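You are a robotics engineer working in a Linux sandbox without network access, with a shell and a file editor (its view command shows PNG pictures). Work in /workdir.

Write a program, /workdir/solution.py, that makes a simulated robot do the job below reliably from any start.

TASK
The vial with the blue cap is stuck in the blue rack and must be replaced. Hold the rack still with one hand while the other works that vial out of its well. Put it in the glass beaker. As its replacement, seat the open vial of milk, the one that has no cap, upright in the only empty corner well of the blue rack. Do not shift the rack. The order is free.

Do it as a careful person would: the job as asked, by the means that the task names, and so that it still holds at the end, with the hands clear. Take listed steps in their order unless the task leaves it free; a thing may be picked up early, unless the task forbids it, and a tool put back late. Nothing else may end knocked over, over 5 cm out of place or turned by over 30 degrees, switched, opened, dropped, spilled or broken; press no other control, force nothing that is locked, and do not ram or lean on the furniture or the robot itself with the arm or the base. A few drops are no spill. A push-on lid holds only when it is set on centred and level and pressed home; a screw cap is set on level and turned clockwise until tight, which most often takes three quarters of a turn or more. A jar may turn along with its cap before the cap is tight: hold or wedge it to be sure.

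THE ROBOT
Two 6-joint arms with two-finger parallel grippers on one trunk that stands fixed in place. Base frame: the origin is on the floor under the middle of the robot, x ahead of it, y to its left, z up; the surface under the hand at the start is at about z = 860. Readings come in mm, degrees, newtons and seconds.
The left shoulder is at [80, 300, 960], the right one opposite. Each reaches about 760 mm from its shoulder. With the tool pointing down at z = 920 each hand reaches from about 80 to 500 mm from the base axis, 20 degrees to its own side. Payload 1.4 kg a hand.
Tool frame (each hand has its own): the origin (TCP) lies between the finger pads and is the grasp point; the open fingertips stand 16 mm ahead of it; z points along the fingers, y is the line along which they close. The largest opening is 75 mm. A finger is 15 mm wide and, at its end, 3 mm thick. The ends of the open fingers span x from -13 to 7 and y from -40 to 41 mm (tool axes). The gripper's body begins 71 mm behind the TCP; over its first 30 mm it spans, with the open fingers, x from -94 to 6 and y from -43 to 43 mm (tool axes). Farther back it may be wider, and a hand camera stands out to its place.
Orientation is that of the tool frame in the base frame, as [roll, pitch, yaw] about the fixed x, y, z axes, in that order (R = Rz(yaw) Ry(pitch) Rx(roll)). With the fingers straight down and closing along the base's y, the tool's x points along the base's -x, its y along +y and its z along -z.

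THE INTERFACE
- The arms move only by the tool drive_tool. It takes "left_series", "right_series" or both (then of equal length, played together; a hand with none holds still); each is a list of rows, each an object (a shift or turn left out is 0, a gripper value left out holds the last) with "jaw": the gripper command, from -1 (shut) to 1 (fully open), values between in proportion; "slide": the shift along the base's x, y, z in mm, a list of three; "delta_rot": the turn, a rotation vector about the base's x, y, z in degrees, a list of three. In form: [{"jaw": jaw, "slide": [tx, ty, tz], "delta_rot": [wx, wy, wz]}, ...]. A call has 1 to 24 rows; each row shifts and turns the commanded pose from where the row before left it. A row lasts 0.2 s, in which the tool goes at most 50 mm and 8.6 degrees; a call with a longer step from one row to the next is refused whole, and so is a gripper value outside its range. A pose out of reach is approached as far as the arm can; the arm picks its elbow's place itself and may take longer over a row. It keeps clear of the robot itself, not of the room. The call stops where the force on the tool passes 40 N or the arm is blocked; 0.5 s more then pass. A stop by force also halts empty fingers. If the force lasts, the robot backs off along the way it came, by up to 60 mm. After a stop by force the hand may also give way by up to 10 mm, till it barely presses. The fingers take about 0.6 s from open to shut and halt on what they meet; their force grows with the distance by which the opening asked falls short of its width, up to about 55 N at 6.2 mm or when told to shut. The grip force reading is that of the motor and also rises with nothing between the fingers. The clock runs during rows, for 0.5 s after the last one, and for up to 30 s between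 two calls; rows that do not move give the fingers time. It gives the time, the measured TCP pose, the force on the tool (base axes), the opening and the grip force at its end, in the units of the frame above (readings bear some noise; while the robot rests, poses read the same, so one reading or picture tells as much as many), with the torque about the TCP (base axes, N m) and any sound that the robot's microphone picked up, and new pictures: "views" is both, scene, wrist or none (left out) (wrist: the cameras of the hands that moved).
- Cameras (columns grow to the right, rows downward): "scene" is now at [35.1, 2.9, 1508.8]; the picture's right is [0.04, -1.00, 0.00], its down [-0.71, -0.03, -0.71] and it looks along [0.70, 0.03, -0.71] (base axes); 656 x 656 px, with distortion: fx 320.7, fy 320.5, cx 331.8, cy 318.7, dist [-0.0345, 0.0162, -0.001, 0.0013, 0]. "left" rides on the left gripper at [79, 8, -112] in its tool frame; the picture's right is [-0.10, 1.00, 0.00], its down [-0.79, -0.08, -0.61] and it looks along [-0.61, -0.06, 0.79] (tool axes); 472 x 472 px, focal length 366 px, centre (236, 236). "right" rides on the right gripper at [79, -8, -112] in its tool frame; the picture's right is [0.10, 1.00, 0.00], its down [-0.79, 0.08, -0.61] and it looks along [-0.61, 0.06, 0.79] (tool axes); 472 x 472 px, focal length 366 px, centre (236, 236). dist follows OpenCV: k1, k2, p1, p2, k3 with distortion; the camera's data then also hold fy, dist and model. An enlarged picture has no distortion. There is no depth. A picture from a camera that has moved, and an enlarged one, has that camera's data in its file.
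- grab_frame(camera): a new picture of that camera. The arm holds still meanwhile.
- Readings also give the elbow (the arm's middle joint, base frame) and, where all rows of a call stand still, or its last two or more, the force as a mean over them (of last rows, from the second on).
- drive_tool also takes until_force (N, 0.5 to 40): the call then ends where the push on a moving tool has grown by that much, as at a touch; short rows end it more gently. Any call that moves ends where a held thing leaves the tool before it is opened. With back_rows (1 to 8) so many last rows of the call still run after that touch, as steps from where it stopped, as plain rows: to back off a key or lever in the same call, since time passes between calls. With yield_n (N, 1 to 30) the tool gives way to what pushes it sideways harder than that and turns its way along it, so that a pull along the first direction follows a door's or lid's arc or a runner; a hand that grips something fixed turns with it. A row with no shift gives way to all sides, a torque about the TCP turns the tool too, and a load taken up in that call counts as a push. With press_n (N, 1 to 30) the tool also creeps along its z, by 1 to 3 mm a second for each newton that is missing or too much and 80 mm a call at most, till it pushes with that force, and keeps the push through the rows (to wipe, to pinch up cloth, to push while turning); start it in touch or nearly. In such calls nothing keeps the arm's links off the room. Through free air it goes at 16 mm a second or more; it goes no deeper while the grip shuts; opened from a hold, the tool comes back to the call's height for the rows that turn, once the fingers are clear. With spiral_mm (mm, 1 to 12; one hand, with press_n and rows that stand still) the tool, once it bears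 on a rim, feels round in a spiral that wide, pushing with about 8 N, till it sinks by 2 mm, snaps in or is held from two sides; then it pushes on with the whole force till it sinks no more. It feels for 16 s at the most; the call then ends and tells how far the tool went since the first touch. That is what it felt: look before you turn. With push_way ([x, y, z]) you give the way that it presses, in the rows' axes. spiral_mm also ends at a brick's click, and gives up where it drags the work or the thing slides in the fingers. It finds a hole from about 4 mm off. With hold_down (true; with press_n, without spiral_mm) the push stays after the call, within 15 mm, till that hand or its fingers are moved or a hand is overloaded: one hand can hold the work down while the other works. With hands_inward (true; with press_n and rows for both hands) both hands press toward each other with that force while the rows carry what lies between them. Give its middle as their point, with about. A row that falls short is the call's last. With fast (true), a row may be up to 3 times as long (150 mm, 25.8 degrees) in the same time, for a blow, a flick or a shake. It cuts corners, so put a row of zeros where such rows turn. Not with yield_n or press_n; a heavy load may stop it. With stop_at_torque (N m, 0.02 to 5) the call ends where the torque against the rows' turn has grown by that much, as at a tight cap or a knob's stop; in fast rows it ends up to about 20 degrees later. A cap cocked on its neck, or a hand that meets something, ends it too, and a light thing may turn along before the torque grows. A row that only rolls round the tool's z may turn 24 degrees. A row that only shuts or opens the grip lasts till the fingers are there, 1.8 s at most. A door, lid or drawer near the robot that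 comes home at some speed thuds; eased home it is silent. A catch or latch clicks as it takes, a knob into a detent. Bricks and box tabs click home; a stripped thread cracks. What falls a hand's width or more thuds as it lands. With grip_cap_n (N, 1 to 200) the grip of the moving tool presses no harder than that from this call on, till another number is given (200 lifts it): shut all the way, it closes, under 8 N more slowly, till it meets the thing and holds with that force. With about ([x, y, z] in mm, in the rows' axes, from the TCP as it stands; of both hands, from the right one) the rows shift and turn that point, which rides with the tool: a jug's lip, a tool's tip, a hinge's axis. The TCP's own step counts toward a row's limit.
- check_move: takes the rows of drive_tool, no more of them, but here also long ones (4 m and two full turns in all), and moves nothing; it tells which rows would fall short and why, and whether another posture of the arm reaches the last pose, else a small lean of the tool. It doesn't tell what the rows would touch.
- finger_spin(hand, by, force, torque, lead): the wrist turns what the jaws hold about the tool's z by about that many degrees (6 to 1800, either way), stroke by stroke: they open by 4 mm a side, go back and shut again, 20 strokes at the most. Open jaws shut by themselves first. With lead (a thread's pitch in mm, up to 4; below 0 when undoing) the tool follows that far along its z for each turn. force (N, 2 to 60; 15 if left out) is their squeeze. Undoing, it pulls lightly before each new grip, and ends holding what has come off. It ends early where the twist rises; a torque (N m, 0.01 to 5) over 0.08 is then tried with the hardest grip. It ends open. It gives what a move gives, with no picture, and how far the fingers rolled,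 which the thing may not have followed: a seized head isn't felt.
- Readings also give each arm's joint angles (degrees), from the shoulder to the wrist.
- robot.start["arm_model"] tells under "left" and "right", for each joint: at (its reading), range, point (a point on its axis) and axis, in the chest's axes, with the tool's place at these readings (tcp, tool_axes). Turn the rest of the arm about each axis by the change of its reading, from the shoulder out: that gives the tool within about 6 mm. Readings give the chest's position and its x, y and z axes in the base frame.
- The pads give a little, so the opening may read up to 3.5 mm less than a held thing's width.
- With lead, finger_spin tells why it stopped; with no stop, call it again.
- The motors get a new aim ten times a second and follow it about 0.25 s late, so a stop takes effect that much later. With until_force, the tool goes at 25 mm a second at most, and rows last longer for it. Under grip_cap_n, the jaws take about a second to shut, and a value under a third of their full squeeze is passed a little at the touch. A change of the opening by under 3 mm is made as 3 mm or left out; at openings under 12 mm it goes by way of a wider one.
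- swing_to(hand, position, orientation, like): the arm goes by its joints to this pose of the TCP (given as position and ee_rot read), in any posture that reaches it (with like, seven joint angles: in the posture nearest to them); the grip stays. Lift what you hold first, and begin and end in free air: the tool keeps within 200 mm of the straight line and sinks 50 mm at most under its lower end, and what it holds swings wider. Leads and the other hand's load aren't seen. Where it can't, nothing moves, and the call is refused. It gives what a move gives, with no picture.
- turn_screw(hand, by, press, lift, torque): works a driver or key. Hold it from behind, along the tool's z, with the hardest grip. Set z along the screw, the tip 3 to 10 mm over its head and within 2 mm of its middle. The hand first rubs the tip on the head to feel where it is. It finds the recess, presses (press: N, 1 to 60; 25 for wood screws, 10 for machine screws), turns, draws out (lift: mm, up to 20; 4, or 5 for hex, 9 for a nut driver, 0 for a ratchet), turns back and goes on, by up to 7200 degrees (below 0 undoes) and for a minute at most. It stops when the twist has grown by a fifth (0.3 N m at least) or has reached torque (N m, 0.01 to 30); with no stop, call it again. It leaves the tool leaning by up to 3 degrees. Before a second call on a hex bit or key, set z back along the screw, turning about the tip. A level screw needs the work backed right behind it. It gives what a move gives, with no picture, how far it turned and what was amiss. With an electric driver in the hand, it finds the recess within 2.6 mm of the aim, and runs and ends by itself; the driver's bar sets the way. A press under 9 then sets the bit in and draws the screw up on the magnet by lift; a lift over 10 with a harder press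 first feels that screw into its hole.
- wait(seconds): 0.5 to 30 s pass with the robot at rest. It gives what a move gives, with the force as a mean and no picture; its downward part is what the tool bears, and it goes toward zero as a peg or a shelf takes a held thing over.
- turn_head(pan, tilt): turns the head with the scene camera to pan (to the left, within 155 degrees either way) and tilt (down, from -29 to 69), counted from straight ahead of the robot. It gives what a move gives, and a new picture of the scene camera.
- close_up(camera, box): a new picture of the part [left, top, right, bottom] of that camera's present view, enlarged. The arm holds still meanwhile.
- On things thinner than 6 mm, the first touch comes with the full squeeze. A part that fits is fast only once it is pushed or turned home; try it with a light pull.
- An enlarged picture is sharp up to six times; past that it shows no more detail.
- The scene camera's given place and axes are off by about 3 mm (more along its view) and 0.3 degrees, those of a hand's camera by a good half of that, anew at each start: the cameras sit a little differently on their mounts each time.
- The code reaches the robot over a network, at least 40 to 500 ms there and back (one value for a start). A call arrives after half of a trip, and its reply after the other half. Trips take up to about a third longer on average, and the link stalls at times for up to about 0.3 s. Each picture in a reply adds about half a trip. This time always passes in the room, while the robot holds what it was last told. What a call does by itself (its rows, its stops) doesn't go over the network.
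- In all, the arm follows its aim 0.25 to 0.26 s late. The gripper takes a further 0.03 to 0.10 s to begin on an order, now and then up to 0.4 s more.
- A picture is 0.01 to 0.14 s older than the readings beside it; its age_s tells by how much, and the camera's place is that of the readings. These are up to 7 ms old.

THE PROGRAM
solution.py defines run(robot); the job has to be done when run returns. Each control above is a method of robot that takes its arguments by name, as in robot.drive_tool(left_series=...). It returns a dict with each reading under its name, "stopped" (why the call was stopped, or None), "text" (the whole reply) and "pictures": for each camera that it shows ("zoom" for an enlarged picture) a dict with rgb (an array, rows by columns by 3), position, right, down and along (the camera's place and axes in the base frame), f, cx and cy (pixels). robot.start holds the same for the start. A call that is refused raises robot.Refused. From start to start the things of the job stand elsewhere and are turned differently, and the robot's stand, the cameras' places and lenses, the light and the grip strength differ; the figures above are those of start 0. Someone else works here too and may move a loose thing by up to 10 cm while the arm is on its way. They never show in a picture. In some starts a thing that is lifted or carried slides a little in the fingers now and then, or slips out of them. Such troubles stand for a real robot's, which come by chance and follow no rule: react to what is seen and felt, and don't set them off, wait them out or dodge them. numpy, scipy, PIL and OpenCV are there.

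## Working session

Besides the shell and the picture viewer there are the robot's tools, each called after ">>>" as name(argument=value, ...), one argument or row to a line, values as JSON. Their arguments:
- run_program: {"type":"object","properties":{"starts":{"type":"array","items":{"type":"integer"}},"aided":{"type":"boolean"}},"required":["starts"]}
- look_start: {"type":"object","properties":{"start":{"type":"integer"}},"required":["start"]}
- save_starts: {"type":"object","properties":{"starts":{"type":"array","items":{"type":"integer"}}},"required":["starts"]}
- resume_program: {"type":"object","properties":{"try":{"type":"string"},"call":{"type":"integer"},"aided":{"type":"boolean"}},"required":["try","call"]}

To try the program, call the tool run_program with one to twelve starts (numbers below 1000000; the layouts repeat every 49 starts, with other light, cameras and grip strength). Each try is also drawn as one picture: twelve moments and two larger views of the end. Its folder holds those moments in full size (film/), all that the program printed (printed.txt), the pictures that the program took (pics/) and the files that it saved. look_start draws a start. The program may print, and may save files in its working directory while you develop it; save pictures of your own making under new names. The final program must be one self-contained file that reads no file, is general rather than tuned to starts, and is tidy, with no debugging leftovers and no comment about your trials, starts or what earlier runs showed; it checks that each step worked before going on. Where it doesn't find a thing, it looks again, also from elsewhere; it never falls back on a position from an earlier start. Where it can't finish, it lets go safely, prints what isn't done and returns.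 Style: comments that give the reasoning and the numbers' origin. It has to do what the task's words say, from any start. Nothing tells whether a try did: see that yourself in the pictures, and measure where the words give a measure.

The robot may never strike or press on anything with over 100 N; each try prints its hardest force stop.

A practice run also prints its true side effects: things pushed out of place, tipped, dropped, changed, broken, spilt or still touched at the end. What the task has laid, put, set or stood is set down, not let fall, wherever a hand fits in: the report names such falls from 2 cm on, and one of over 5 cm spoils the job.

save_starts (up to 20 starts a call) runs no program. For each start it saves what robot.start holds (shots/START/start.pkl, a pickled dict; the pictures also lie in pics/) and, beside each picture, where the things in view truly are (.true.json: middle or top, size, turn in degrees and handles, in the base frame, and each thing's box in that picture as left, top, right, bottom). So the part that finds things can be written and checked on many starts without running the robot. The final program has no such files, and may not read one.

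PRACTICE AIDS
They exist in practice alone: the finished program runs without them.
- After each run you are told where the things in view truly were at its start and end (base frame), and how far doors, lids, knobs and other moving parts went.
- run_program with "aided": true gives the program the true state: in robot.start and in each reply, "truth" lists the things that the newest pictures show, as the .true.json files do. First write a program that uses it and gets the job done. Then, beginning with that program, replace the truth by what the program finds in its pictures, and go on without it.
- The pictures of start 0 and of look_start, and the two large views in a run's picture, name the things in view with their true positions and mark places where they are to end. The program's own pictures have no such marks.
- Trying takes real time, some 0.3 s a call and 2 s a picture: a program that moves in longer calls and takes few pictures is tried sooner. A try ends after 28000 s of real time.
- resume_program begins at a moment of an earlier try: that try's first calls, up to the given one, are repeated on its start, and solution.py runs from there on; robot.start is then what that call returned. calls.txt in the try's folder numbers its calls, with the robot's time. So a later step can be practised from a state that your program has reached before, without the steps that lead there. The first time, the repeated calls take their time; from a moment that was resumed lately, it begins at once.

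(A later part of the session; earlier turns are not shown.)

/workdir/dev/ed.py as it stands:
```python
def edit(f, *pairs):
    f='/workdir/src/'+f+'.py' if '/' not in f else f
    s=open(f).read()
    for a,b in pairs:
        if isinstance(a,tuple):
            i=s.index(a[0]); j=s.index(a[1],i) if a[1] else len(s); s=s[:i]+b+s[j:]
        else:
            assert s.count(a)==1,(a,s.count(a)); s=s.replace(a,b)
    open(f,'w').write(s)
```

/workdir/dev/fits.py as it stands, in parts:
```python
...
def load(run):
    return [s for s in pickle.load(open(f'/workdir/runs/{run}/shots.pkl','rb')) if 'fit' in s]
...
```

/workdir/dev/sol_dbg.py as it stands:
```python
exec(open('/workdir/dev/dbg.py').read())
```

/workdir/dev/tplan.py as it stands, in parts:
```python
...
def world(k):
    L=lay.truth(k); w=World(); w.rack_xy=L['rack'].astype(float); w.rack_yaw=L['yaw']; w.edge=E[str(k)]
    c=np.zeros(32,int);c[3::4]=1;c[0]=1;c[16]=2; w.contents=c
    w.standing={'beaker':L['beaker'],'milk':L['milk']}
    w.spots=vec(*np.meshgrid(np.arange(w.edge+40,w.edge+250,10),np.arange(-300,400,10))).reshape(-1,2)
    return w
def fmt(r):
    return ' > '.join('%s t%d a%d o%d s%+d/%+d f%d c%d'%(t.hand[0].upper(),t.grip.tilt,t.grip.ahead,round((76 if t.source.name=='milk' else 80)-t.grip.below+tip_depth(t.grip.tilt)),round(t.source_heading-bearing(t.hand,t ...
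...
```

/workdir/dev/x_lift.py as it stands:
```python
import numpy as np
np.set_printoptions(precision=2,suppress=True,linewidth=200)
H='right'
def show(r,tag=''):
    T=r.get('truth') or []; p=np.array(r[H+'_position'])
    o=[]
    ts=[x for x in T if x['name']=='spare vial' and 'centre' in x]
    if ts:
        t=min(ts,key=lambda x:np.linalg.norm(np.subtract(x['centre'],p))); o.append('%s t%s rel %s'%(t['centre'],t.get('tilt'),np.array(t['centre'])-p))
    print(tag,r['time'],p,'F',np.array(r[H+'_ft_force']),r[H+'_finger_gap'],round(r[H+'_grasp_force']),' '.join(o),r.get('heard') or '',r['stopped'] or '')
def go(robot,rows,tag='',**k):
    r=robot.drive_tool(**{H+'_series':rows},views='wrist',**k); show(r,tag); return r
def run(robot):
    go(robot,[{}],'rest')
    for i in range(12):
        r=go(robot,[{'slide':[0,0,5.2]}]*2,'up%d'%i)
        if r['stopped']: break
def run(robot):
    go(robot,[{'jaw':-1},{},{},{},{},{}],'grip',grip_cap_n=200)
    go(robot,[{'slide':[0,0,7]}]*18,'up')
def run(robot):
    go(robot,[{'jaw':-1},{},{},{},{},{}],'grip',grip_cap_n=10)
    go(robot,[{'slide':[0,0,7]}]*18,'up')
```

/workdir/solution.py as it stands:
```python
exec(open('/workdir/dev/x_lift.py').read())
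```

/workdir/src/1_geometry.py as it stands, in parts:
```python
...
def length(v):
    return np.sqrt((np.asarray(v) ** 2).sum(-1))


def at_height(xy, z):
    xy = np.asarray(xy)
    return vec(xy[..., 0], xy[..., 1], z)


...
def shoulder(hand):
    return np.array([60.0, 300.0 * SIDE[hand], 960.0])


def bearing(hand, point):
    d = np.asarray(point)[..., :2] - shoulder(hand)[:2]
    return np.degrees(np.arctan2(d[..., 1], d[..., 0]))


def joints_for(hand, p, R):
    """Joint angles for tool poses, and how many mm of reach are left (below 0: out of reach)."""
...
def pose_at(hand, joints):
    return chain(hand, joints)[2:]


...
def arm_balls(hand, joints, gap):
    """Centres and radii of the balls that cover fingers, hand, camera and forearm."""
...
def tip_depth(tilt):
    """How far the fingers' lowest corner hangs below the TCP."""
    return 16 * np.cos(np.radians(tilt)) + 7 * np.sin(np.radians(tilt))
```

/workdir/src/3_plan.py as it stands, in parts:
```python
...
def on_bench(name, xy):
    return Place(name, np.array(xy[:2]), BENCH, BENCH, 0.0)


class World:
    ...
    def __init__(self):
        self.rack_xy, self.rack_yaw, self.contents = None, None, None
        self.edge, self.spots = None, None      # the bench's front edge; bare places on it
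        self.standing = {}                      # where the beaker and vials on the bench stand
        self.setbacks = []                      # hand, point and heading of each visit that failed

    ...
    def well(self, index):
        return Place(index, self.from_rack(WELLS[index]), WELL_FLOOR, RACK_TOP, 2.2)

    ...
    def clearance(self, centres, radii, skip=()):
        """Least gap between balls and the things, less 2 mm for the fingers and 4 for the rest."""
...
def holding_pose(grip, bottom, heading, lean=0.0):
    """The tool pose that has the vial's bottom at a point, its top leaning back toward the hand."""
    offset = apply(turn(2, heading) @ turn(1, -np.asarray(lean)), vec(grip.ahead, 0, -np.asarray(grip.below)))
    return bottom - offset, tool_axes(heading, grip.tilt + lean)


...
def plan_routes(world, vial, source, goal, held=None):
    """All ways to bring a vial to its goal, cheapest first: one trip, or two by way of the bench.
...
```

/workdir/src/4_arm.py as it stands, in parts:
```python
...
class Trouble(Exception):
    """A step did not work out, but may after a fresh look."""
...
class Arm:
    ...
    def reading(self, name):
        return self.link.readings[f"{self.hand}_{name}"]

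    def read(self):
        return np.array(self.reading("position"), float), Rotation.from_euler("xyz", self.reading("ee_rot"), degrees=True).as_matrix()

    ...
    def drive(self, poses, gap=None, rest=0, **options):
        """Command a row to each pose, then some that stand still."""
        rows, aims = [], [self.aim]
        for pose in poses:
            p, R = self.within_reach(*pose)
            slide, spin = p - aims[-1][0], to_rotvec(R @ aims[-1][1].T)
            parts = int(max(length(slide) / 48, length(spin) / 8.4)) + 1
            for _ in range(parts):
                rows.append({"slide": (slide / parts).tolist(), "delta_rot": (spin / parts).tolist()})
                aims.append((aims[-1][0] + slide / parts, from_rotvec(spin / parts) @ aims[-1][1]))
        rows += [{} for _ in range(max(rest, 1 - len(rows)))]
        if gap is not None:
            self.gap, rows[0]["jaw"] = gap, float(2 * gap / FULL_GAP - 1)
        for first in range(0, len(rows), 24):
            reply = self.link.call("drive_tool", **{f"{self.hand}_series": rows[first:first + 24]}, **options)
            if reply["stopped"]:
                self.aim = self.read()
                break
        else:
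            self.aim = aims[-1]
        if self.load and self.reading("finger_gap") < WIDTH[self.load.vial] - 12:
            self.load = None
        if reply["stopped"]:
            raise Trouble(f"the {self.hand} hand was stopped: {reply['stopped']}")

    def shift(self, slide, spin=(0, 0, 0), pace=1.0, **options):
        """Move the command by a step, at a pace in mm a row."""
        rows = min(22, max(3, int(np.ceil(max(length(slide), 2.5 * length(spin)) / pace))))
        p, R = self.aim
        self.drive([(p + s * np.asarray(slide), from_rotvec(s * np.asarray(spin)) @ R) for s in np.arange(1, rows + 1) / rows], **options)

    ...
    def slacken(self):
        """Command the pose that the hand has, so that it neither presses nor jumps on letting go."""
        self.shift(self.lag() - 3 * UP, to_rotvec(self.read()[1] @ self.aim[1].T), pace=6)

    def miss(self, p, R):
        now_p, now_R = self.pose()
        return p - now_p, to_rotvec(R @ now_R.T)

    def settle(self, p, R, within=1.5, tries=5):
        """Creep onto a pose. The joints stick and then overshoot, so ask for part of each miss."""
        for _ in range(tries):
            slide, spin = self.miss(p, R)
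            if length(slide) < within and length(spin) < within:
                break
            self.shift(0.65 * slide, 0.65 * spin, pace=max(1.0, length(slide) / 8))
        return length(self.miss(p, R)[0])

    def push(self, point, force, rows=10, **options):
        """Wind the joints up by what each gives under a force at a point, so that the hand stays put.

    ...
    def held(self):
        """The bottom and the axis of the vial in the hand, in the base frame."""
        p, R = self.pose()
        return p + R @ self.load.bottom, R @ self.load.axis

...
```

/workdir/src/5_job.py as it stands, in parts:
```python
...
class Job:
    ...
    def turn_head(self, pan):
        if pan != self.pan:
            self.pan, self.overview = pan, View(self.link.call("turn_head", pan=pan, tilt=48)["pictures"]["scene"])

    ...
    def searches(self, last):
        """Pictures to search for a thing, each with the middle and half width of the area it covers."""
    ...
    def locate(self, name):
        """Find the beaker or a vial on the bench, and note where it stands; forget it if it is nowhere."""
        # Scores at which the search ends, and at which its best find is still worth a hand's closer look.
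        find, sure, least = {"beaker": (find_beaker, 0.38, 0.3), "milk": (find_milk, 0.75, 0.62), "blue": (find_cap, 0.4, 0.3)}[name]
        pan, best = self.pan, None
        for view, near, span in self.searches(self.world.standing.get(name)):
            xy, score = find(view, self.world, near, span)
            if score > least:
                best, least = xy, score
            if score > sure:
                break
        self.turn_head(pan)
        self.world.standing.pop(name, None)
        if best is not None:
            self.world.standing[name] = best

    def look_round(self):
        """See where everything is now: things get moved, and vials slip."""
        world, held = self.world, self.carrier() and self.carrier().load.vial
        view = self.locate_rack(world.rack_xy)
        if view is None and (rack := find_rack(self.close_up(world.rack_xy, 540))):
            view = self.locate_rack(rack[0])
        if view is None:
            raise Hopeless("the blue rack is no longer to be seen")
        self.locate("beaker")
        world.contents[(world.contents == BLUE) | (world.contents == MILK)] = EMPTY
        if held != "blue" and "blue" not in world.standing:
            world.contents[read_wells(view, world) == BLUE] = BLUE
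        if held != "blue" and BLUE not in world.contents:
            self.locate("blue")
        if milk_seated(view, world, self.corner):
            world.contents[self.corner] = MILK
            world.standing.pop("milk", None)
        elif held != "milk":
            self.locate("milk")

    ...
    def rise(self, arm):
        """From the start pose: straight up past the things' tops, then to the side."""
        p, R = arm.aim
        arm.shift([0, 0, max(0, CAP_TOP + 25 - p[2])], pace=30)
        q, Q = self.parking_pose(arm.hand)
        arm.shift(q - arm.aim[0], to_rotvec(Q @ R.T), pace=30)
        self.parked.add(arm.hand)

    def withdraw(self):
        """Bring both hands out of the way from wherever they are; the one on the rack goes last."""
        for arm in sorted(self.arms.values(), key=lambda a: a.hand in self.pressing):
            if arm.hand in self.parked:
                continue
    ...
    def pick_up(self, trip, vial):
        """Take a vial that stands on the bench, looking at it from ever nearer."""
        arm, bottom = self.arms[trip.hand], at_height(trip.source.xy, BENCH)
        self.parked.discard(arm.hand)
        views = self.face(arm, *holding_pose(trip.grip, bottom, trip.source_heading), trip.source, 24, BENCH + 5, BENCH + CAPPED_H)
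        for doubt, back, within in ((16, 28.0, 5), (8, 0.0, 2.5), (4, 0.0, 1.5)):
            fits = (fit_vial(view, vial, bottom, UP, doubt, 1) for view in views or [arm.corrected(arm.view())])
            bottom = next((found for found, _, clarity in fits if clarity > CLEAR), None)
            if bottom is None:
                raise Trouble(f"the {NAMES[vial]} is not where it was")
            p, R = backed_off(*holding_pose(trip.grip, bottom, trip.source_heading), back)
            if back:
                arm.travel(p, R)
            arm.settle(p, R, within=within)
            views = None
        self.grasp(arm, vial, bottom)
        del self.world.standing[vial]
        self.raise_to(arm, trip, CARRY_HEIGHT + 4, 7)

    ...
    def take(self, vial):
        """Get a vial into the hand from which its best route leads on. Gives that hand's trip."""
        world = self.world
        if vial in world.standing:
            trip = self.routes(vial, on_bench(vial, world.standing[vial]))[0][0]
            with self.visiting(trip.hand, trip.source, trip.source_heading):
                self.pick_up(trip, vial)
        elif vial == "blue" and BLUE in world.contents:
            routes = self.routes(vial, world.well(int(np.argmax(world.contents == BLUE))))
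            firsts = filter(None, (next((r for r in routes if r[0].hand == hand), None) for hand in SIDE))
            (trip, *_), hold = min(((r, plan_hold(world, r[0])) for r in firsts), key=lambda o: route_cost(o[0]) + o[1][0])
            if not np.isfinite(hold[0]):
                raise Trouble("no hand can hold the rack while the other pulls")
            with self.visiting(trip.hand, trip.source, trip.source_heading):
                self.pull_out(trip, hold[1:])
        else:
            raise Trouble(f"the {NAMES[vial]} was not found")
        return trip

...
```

```bash
cd /workdir/dev; cat > e1.py <<'E'
from ed import edit
edit('3_plan',("""        self.setbacks = []  ""","""        self.lost = {}                          # where a thing that is missing last was
        self.setbacks = []  """))
edit('4_arm',("""        if self.load and self.reading("finger_gap") < WIDTH[self.load.vial] - 12:
            self.load = None
""","""        if self.load and self.reading("finger_gap") < WIDTH[self.load.vial] - 12:      # it has slipped out
            self.world.lost[self.load.vial], self.load = self.held()[0][:2], None
"""),
("""            self.shift(0.65 * slide, 0.65 * spin, pace=max(1.0, length(slide) / 8))
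        return length(self.miss(p, R)[0])
""","""            self.shift(0.65 * slide, 0.65 * spin, pace=max(1.0, length(slide) / 8))
            if length(self.lag()) > 25:     # in free air, friction and load hold it back by 17 mm at most
                self.slacken()
                raise Trouble(f"the {self.hand} hand met something in its way")
"""))
edit('5_job',(("""        pan, best = self.pan, None
""","""    def look_round"""),'''        pan, best, last = self.pan, None, self.world.standing.get(name, self.world.lost.get(name))
        for view, near, span in self.searches(last):
            xy, score = find(view, self.world, near, span)
            # Things are moved by 100 mm at most: a faint likeness farther off than that is something else.
            if score > sure or score > least and (last is None or length(xy - last) < 130):
                best, least = xy, score
            if score > sure:
                break
        self.turn_head(pan)
        self.world.standing.pop(name, None)
        if best is None:
            self.world.lost[name] = last
        else:
            self.world.standing[name] = best

'''),
("""        self.parked.add(arm.hand)

    @staticmethod
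    def back_off""","""        self.parked.add(arm.hand)
        if length(arm.lag()) > 15:      # not in free air, unless a stop has left the command elsewhere than noted
            arm.aim = arm.read()

    @staticmethod
    def back_off"""),
("""            bottom = next((found for found, _, clarity in fits if clarity > CLEAR), None)
""","""            # The hand's height is known to 10 mm: what fits only well above or below the bench is no vial.
            bottom = next((found for found, _, clarity in fits if clarity > CLEAR and abs(found[2] - BENCH) < 16), None)
"""),
("""            raise Trouble(f"the {NAMES[vial]} was not found")""","""            raise Trouble(f"the {NAMES[vial]} is not seen standing anywhere")"""))
E
python3 e1.py; cd ..; grep -n "settle(" src/*.py | grep -v "^\S*\s*arm.settle\|def settle"; cp dev/sol_dbg.py solution.py; cat dev/build.sh
```

```text
#!/bin/bash
cd /workdir; cat src/*.py | grep -v '#DBG' > solution.py; python -c "import ast;ast.parse(open('solution.py').read())"; wc solution.py
```

>>> run_program(
  starts=[139,145],
  aided=true,
)

```text
start 139: the program ran to its end; ended at 523 s after 303 calls; force stops 0; side effects: spilled 29 ml or g; something was spilt; picture: runs/040_start139/film.png
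truly, at the start (base frame, mm): sample rack middle [651.0, 157.0, 903.0], turned -166.0 degrees; lab beaker middle [677.0, -232.0, 907.0], turned -92.0 degrees; spare vial middle [440.0, -147.0, 898.0], turned -165.0 degrees; vial cap middle [612.0, 218.0, 958.0], turned -76.0 degrees; sample vial middle [512.0, 51.0, 923.0], turned -76.0 degrees; vial cap middle [512.0, 51.0, 958.0], turned -76.0 degrees; mixer switch middle [648.0, -140.0, 896.0], turned to 0.0 degrees (shut 0.0, open 60.0); vial cap middle [556.0, 62.0, 958.0], turned -76.0 degrees; right bench drawer middle [502.0, -63.0, 718.0], slid to 0.0 (shut 0.0, open 360.0); vial cap middle [601.0, 73.0, 958.0], turned -76.0 degrees; vial cap middle [645.0, 84.0, 958.0], turned -76.0 degrees; vortex mixer plug middle [728.0, -368.0, 935.0], turned 180.0 degrees; right bay front latch middle [642.0, 525.0, 984.0], turned to 90.0 degrees (shut 0.0, open 90.0); vortex mixer cord middle [743.0, -277.0, 870.0]; vial cap middle [690.0, 96.0, 958.0], turned -76.0 degrees; vortex mixer middle [728.0, -110.0, 903.0], turned -90.0 degrees
truly, at the end (base frame, mm): sample rack middle [651.0, 157.0, 903.0], turned -166.0 degrees; lab beaker middle [677.0, -232.0, 907.0], turned -92.0 degrees; spare vial middle [455.0, -181.0, 877.0], turned -133.0 degrees; right bay front latch middle [642.0, 525.0, 984.0], turned to 90.0 degrees (shut 0.0, open 90.0); count button middle [678.0, 345.0, 932.0], slid to -0.0 (shut 0.0, open 3.0); middle bench drawer middle [502.0, 650.0, 718.0], slid to 0.0 (shut 0.0, open 360.0)
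truly, parts that move: mixer switch turns from 0 (shut) to 60 (open) degrees: 0 at the start, 0 to 0 on the way, 0 at the end; right bench drawer slides from 0 (shut) to 360 (open) mm: 0 at the start, 0 to 0 on the way, 0 at the end; right bay front latch turns from 0 (shut) to 90 (open) degrees: 90 at the start, 90 to 90 on the way, 90 at the end; mixer cup slides from 0 (shut) to 4 (open) mm: -0 at the start, -0 to -0 on the way, -0 at the end; middle bench drawer slides from 0 (shut) to 360 (open) mm: 0 at the start, 0 to 0 on the way, 0 at the end; count button slides from 0 (shut) to 3 (open) mm: -0 at the start, -0 to -0 on the way, -0 at the end; kitchen scale tare button slides from 0 (shut) to 2 (open) mm: -0 at the start, -0 to -0 on the way, -0 at the end; left bay front latch turns from 0 (shut) to 90 (open) degrees: 90 at the start, 90 to 90 on the way, 90 at the end
10> plan_routes L t48 a5 b80 s+0/+0 f0 c9 > R t50 a6 b80 s+0/+0 f16 c44
10> plan_hold c32 [-138.   -0.] t54.0
79> plan_routes R t50 a6 b80 s+0/+0 f16 c44
122> plan_routes L t50 a6 b68 s+0/+0 f16 c17
!! 133 STOPPED stopped in row 15 (left hand): the held thing left the tool; the commanded pose is now the measured one
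Setback: the left hand was stopped: stopped in row 15 (left hand): the held thing left the tool; the commanded pose is now the measured one.
Setback: the vial of milk is not seen standing anywhere.
Setback: the vial of milk is not seen standing anywhere.
Setback: the vial of milk is not seen standing anywhere.
Setback: the vial of milk is not seen standing anywhere.
Setback: the vial of milk is not seen standing anywhere.
Setback: the vial of milk is not seen standing anywhere.
Setback: the vial of milk is not seen standing anywhere.
Not done: the vial of milk is not in the corner well.

start 145: the program ran to its end; ended at 344 s after 207 calls; force stops 0; side effects: none; picture: runs/040_start145/film.png
truly, at the start (base frame, mm): sample rack middle [566.0, 112.0, 903.0], turned 176.0 degrees; lab beaker middle [583.0, -284.0, 907.0], turned 144.0 degrees; spare vial middle [620.0, -168.0, 898.0], turned -31.0 degrees; vial cap middle [548.0, 183.0, 958.0], turned -94.0 degrees; sample vial middle [400.0, 56.0, 923.0], turned -94.0 degrees; vial cap middle [400.0, 56.0, 958.0], turned -94.0 degrees; vial cap middle [446.0, 52.0, 958.0], turned -94.0 degrees; vial cap middle [492.0, 48.0, 958.0], turned -94.0 degrees; right bench drawer middle [552.0, -113.0, 718.0], slid to 0.0 (shut 0.0, open 360.0); vial cap middle [538.0, 45.0, 958.0], turned -94.0 degrees; mixer switch middle [698.0, -190.0, 896.0], turned to 0.0 degrees (shut 0.0, open 60.0); vial cap middle [584.0, 41.0, 958.0], turned -94.0 degrees; count button middle [728.0, 295.0, 932.0], slid to -0.0 (shut 0.0, open 3.0); vial cap middle [629.0, 38.0, 958.0], turned -94.0 degrees; right bay front latch middle [692.0, 475.0, 984.0], turned to 90.0 degrees (shut 0.0, open 90.0);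 sample vial middle [732.0, 168.0, 923.0], turned -94.0 degrees
truly, at the end (base frame, mm): sample rack middle [566.0, 112.0, 903.0], turned 176.0 degrees; spare vial middle [584.0, -284.0, 902.0], turned -153.0 degrees; lab beaker middle [583.0, -284.0, 907.0], turned 144.0 degrees; spare vial middle [411.0, 193.0, 923.0], turned 33.0 degrees; vial cap middle [584.0, -284.0, 937.0], turned -153.0 degrees; right bay front latch middle [692.0, 475.0, 984.0], turned to 90.0 degrees (shut 0.0, open 90.0)
truly, parts that move: right bench drawer slides from 0 (shut) to 360 (open) mm: 0 at the start, 0 to 0 on the way, 0 at the end; mixer switch turns from 0 (shut) to 60 (open) degrees: 0 at the start, 0 to 0 on the way, 0 at the end; count button slides from 0 (shut) to 3 (open) mm: -0 at the start, -0 to -0 on the way, -0 at the end; right bay front latch turns from 0 (shut) to 90 (open) degrees: 90 at the start, 90 to 90 on the way, 90 at the end; mixer cup slides from 0 (shut) to 4 (open) mm: -0 at the start, -0 to -0 on the way, -0 at the end
10> plan_routes L t46 a5 b81 s+0/+0 f0 c8 > R t42 a5 b81 s+0/+0 f16 c29
10> plan_hold c32 [138.  -0.] t52.0
84> plan_routes R t42 a5 b81 s+0/+0 f16 c29
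128> plan_routes R t56 a6 b71 s-10/+0 f16 c26
!! 142 STOPPED stopped in row 9 (right hand): the held thing left the tool; the commanded pose is now the measured one
Setback: the right hand was stopped: stopped in row 9 (right hand): the held thing left the tool; the commanded pose is now the measured one.
149> plan_routes R t56 a6 b71 s-30/+0 f16 c39
Done: both vials are seen in their places.
```

```bash
cd /workdir; cat dev/tplan.py; ls shots | tr '\n' ' '; echo; ls runs | sed 's/.*_start//' | awk '{print $1%49}' | sort -n | uniq | tr '\n' ' '
```

```text
import sys,json,time
for f in('1_geometry','3_plan'): exec(open(f'/workdir/src/{f}.py').read())
sys.path.insert(0,'/workdir/dev'); import lay
E=json.load(open('/workdir/dev/edges.json'))
def world(k):
    L=lay.truth(k); w=World(); w.rack_xy=L['rack'].astype(float); w.rack_yaw=L['yaw']; w.edge=E[str(k)]
    c=np.zeros(32,int);c[3::4]=1;c[0]=1;c[16]=2; w.contents=c
    w.standing={'beaker':L['beaker'],'milk':L['milk']}
    w.spots=vec(*np.meshgrid(np.arange(w.edge+40,w.edge+250,10),np.arange(-300,400,10))).reshape(-1,2)
    return w
def fmt(r):
    return ' > '.join('%s t%d a%d o%d s%+d/%+d f%d c%d'%(t.hand[0].upper(),t.grip.tilt,t.grip.ahead,round((76 if t.source.name=='milk' else 80)-t.grip.below+tip_depth(t.grip.tilt)),round(t.source_heading-bearing(t.hand,t.source.xy)),round(t.goal_heading-bearing(t.hand,t.goal.xy)),t.fall,t.cost) for t in r)
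if __name__=='__main__':
  for k in ([int(a) for a in sys.argv[1:]] or lay.IDS):
    w=world(k); t0=time.time()
    rs=plan_routes(w,'blue',w.well(16),w.beaker()); t1=time.time()
    s='%2d y%4d '%(k,w.rack_yaw)
    if rs:
        h=plan_hold(w,rs[0][0]); s+=fmt(rs[0])+(' H%s t%d c%d'%(w.to_rack(h[1]).round().astype(int),h[3],h[0]) if np.isfinite(h[0]) else ' NOHOLD')
    else: s+='NO BLUE'
    t2=time.time(); w.contents[16]=0
    rs=plan_routes(w,'milk',on_bench('milk',w.standing['milk']),w.well(28))
    print(s.ljust(88),'|',fmt(rs[0]) if rs else 'NO MILK','%.0fs'%(time.time()-t0),flush=True)
0 1 10 11 12 13 14 15 16 17 18 19 2 20 21 22 23 24 25 26 27 28 29 3 30 31 33 34 35 36 37 38 39 4 40 41 42 43 44 45 46 47 48 5 6 7 8 9 
0 1 3 4 5 6 7 8 9 10 11 12 13 14 15 16 17 18 19 20 21 22 23 24 25 26 27 28 29 30 31 33 34 35 36 37 38 39 40 41 42 43 44 45 46 47 48 
```

View /workdir/start0/pics/000_scene.png

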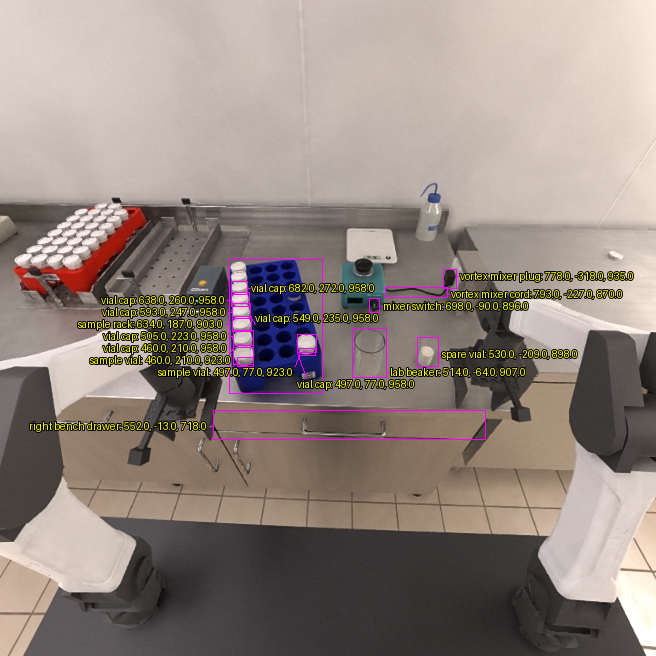

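```bash
cd /workdir; cat > dev/far.py <<'E'
import sys
sys.argv=sys.argv[:1]
exec(open('/workdir/dev/tplan.py').read().split("if __name__")[0])
np.set_printoptions(precision=1,suppress=True,linewidth=200)
out=[]
for k in lay.IDS:
    w=world(k); xy=w.well(28).xy
    d={h:length(xy-shoulder(h)[:2]) for h in SIDE}; h=min(d,key=d.get); out.append((d[h],k,h,xy,w.rack_yaw))
out.sort(key=lambda o:-o[0])
for d,k,h,xy,yaw in out[:12]:
    w=world(k); w.contents[16]=0
    rs=plan_routes(w,'milk',on_bench('milk',w.standing['milk']),w.well(28))
    print(k,h,'%.0f'%d,xy,'yaw %.0f'%yaw,'bearing %.0f'%bearing(h,xy),fmt(rs[0]) if rs else 'NONE',flush=True)
E
python3 dev/far.py; python3 - <<'E'
import pickle
s=pickle.load(open('/workdir/shots/0/start.pkl','rb'))
m=s['arm_model']['left']
print(m if not isinstance(m,dict) else {k:v for k,v in m.items()})
E
```

```text
2 left 765 [799.9 107.5] yaw -6 bearing -15 NONE
0 left 760 [807.8 165.1] yaw 16 bearing -10 NONE
13 left 724 [759.7 114.2] yaw 19 bearing -15 L t59 a10 o15 s+0/+10 f42 c129
3 left 708 [723.8  54.2] yaw -1 bearing -20 R t74 a11 o15 s+0/+0 f9 c79
40 left 693 [710.3  61.7] yaw 2 bearing -20 L t56 a10 o15 s+0/+0 f16 c67
14 left 668 [697.6 100.1] yaw -10 bearing -17 L t65 a11 o27 s+0/+30 f14 c51
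8 left 645 [672.8  97.4] yaw -25 bearing -18 L t54 a6 o27 s+0/+10 f16 c34
15 left 634 [691.3 243.7] yaw 75 bearing -5 L t68 a7 o19 s+0/-30 f14 c50
16 left 630 [687.5 354.9] yaw 84 bearing 5 L t65 a7 o23 s+0/-30 f14 c37
25 left 618 [675.8 252.8] yaw 89 bearing -4 R t40 a5 o27 s+0/+0 f0 c1 > L t65 a7 o19 s+10/-20 f16 c35
36 left 617 [676.2 335.2] yaw 91 bearing 3 R t36 a4 o27 s+0/+0 f0 c1 > L t59 a6 o23 s+0/-20 f16 c29
26 left 592 [651.  341.1] yaw 78 bearing 4 R t52 a6 o27 s-20/+0 f0 c14 > L t46 a5 o23 s+0/+0 f16 c25
{'at': [-0.21, 7.81, 0.0, 118.08, 54.07, 89.53, -0.3], 'range': [[-148.0, 173.0], [-88.0, 118.0], [0.0, 0.0], [2.0, 175.0], [-88.0, 88.0], [2.0, 178.0], [-118.0, 118.0]], 'point': [[60.0, 300.0, -40.9], [80.0, 300.0, 0.0], [80.0, 300.0, 0.0], [115.9, 300.2, 261.5], [349.5, 301.0, 166.5], [389.1, 301.2, 92.6], [349.6, 300.8, 57.2]], 'axis': [[0.0, 0.0, -1.0], [-0.0037, 1.0, 0.0], [0.0, 0.0, 0.0], [-0.0037, 1.0, 0.0], [-0.0037, 1.0, 0.0], [1.0, 0.0037, 0.0007], [-0.0007, 0.0082, 1.0]], 'slides': [False, False, False, False, False, False, False], 'tcp': [305.7, 299.8, -73.8], 'tool_axes': [[-1.0, 0.0015, -0.0008], [0.0015, 1.0, -0.0082], [0.0007, -0.0082, -1.0]]}
```

```bash
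cd /workdir; cat > dev/far2.py <<'E'
import sys
sys.argv=sys.argv[:1]
exec(open('/workdir/dev/tplan.py').read().split("if __name__")[0])
np.set_printoptions(precision=1,suppress=True,linewidth=200)
for k in (0,2,13):
    w=world(k); w.contents[16]=0; pl=w.well(28); b=bearing('left',pl.xy); print('layout',k)
    for ov,ah in((15,8),(12,12),(10,14)):
      for z in (950,941,935,930):
        line=''
        for lean in (0,10,15,20,25,30,35):
            g,sw=(x.ravel() for x in np.meshgrid(np.arange(20,90,1.),np.arange(-30,31,5.)))
            grip=Grip(g,ah+0*g,76-ov+tip_depth(g))
            p,R=holding_pose(grip,at_height(pl.xy,z),b+sw,lean)
            j,s=joints_for('left',p,R); c=w.clearance(*arm_balls('left',j,41),(28,))
            # clearance computed on the true pose
            cen,rad=arm_balls('left',j,41); pp,RR=pose_at('left',j); cen=cen+(p-pp)[:,None]
            c=w.clearance(cen,rad,(28,))
            s=np.where(c>=-2,s,-999); i=s.argmax(); line+=' | l%d %4.0f g%d s%+d'%(lean,s[i],g[i],sw[i])
        print('ov',ov,'ah',ah,'z',z,line)
E
python3 dev/far2.py; cat runs/*_start62/printed.txt | tail -8; ls runs | grep -E "_start(13|62|111|0|2|49|51|98|100)$"
```

```text
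layout 0
ov 15 ah 8 z 950  | l0  -10 g79 s+0 | l10    2 g69 s+0 | l15    9 g64 s+0 | l20   12 g58 s+0 | l25   16 g52 s+0 | l30   20 g46 s+0 | l35   21 g39 s+0
ov 15 ah 8 z 941  | l0  -16 g76 s+0 | l10   -3 g66 s+0 | l15    0 g60 s+0 | l20    7 g55 s+0 | l25   10 g49 s+0 | l30   11 g42 s+0 | l35   14 g36 s+0
ov 15 ah 8 z 935  | l0  -20 g74 s+0 | l10  -10 g63 s+0 | l15   -4 g58 s+0 | l20   -0 g52 s+0 | l25    3 g46 s+0 | l30    7 g40 s+0 | l35    7 g33 s+0
ov 15 ah 8 z 930  | l0  -24 g72 s+0 | l10  -12 g62 s+0 | l15   -9 g56 s+0 | l20   -5 g50 s+0 | l25   -2 g44 s+0 | l30    2 g38 s+0 | l35    5 g32 s+0
ov 12 ah 12 z 950  | l0   -4 g80 s+0 | l10    9 g70 s+0 | l15   13 g64 s+0 | l20   19 g59 s+0 | l25   21 g52 s+0 | l30   25 g46 s+0 | l35   25 g39 s+0
ov 12 ah 12 z 941  | l0  -10 g77 s+0 | l10    3 g67 s+0 | l15    7 g61 s+0 | l20   11 g55 s+0 | l25   15 g49 s+0 | l30   19 g43 s+0 | l35   19 g36 s+0
ov 12 ah 12 z 935  | l0  -14 g75 s+0 | l10   -4 g64 s+0 | l15    3 g59 s+0 | l20    7 g53 s+0 | l25   11 g47 s+0 | l30   11 g40 s+0 | l35   15 g34 s+0
ov 12 ah 12 z 930  | l0  -18 g73 s+0 | l10   -8 g62 s+0 | l15   -2 g57 s+0 | l20    2 g51 s+0 | l25    6 g45 s+0 | l30    6 g38 s+0 | l35   10 g32 s+0
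ov 10 ah 14 z 950  | l0   -0 g81 s+0 | l10   13 g71 s+0 | l15   17 g65 s+0 | l20   21 g59 s+0 | l25   26 g53 s+0 | l30   27 g46 s+0 | l35   31 g40 s+0
ov 10 ah 14 z 941  | l0   -6 g78 s+0 | l10    5 g67 s+0 | l15   12 g62 s+0 | l20   16 g56 s+0 | l25   17 g49 s+0 | l30   21 g43 s+0 | l35   22 g36 s+0
ov 10 ah 14 z 935  | l0  -13 g75 s+0 | l10    1 g65 s+0 | l15    5 g59 s+0 | l20    9 g53 s+0 | l25   13 g47 s+0 | l30   17 g41 s+0 | l35   17 g34 s+0
ov 10 ah 14 z 930  | l0  -14 g74 s+0 | l10   -4 g63 s+0 | l15    0 g57 s+0 | l20    4 g51 s+0 | l25    8 g45 s+0 | l30   12 g39 s+0 | l35   12 g32 s+0
layout 2
ov 15 ah 8 z 950  | l0  -14 g79 s+0 | l10   -2 g69 s+0 | l15    4 g64 s+0 | l20    8 g58 s+0 | l25   12 g73 s+30 | l30   18 g71 s+30 | l35   22 g66 s+30
ov 15 ah 8 z 941  | l0  -20 g76 s+0 | l10   -8 g66 s+0 | l15   -2 g76 s+30 | l20    6 g74 s+30 | l25   13 g73 s+30 | l30   19 g71 s+30 | l35   23 g65 s+30
ov 15 ah 8 z 935  | l0  -24 g74 s+0 | l10  -12 g77 s+30 | l15   -1 g76 s+30 | l20    7 g74 s+30 | l25   14 g73 s+30 | l30   19 g70 s+30 | l35   23 g65 s+30
ov 15 ah 8 z 930  | l0  -29 g72 s+0 | l10  -11 g77 s+30 | l15   -0 g76 s+30 | l20    8 g74 s+30 | l25   14 g73 s+30 | l30   19 g69 s+30 | l35   24 g64 s+30
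ov 12 ah 12 z 950  | l0   -9 g80 s+0 | l10    4 g70 s+0 | l15    8 g64 s+0 | l20   15 g59 s+0 | l25   17 g75 s+30 | l30   22 g72 s+30 | l35   26 g66 s+30
ov 12 ah 12 z 941  | l0  -14 g77 s+0 | l10   -1 g67 s+0 | l15    5 g79 s+30 | l20   12 g77 s+30 | l25   18 g75 s+30 | l30   22 g71 s+30 | l35   27 g65 s+30
ov 12 ah 12 z 935  | l0  -18 g75 s+0 | l10   -4 g80 s+30 | l15    5 g79 s+30 | l20   12 g77 s+30 | l25   18 g75 s+30 | l30   23 g70 s+30 | l35   27 g65 s+30
ov 12 ah 12 z 930  | l0  -23 g73 s+0 | l10   -3 g80 s+30 | l15    6 g79 s+30 | l20   13 g77 s+30 | l25   18 g75 s+30 | l30   23 g70 s+30 | l35   27 g65 s+30
ov 10 ah 14 z 950  | l0   -5 g81 s+0 | l10    8 g71 s+0 | l15   13 g65 s+0 | l20   17 g59 s+0 | l25   21 g53 s+0 | l30   24 g72 s+30 | l35   28 g66 s+30
ov 10 ah 14 z 941  | l0  -10 g78 s+0 | l10    0 g67 s+0 | l15    7 g62 s+0 | l20   14 g78 s+30 | l25   20 g76 s+30 | l30   24 g71 s+30 | l35   29 g66 s+30
ov 10 ah 14 z 935  | l0  -17 g75 s+0 | l10   -1 g81 s+30 | l15    8 g80 s+30 | l20   15 g78 s+30 | l25   20 g76 s+30 | l30   25 g70 s+30 | l35   29 g65 s+30
ov 10 ah 14 z 930  | l0  -18 g74 s+0 | l10   -1 g81 s+30 | l15    8 g80 s+30 | l20   15 g78 s+30 | l25   20 g75 s+30 | l30   25 g70 s+30 | l35   29 g65 s+30
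layout 13
ov 15 ah 8 z 950  | l0   24 g79 s+0 | l10   36 g69 s+0 | l15   43 g64 s+0 | l20   46 g58 s+5 | l25   49 g52 s+5 | l30   53 g46 s+5 | l35   54 g39 s+5
ov 15 ah 8 z 941  | l0   19 g76 s+0 | l10   31 g66 s+0 | l15   34 g60 s+0 | l20   40 g55 s+5 | l25   44 g49 s+5 | l30   44 g42 s+5 | l35   47 g36 s+5
ov 15 ah 8 z 935  | l0   14 g74 s+0 | l10   24 g63 s+0 | l15   30 g58 s+0 | l20   33 g52 s+5 | l25   36 g46 s+5 | l30   40 g40 s+5 | l35   39 g33 s+5
ov 15 ah 8 z 930  | l0   10 g72 s+0 | l10   22 g62 s+0 | l15   25 g56 s+5 | l20   28 g50 s+5 | l25   31 g44 s+5 | l30   35 g38 s+5 | l35   38 g32 s+5
ov 12 ah 12 z 950  | l0   30 g80 s+0 | l10   43 g70 s+0 | l15   47 g64 s+0 | l20   52 g59 s+5 | l25   54 g52 s+5 | l30   58 g46 s+5 | l35   58 g39 s+5
ov 12 ah 12 z 941  | l0   24 g77 s+0 | l10   37 g67 s+0 | l15   40 g61 s+5 | l20   44 g55 s+5 | l25   48 g49 s+5 | l30   52 g43 s+5 | l35   49 g36 s+10
ov 12 ah 12 z 935  | l0   20 g75 s+0 | l10   30 g64 s+0 | l15   36 g59 s+5 | l20   40 g53 s+5 | l25   44 g47 s+5 | l30   44 g40 s+5 | l35   44 g34 s+10
ov 12 ah 12 z 930  | l0   16 g73 s+0 | l10   26 g62 s+0 | l15   32 g57 s+5 | l20   35 g51 s+5 | l25   39 g45 s+5 | l30   39 g38 s+5 | l35   39 g32 s+10
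ov 10 ah 14 z 950  | l0   34 g81 s+0 | l10   47 g71 s+0 | l15   51 g65 s+0 | l20   54 g59 s+5 | l25   59 g53 s+5 | l30   60 g46 s+5 | l35   64 g40 s+5
ov 10 ah 14 z 941  | l0   29 g78 s+0 | l10   39 g67 s+0 | l15   45 g62 s+5 | l20   49 g56 s+5 | l25   50 g49 s+5 | l30   54 g43 s+5 | l35   51 g36 s+10
ov 10 ah 14 z 935  | l0   22 g75 s+0 | l10   35 g65 s+0 | l15   38 g59 s+5 | l20   42 g53 s+5 | l25   46 g47 s+5 | l30   50 g41 s+5 | l35   47 g34 s+10
ov 10 ah 14 z 930  | l0   20 g74 s+0 | l10   30 g63 s+5 | l15   33 g57 s+5 | l20   37 g51 s+5 | l25   41 g45 s+5 | l30   45 g39 s+5 | l35   42 g32 s+10
10> plan_routes R t62 a7 b81 s+10/+0 f18 c71
10> plan_hold c49 [-92. -46.] t62.0
10> plan_hold c27 [-138.    0.] t46.0
76> plan_routes L t59 a10 b75 s+0/+10 f42 c130
Done: both vials are seen in their places.
005_start0
006_start0
012_start0
024_start62
```

```bash
cd /workdir; dev/build.sh; grep -n "DEBUG\|DBG" solution.py; python3 -m pyflakes solution.py 2>/dev/null
```

```text
 1660 11342 89194 solution.py
```

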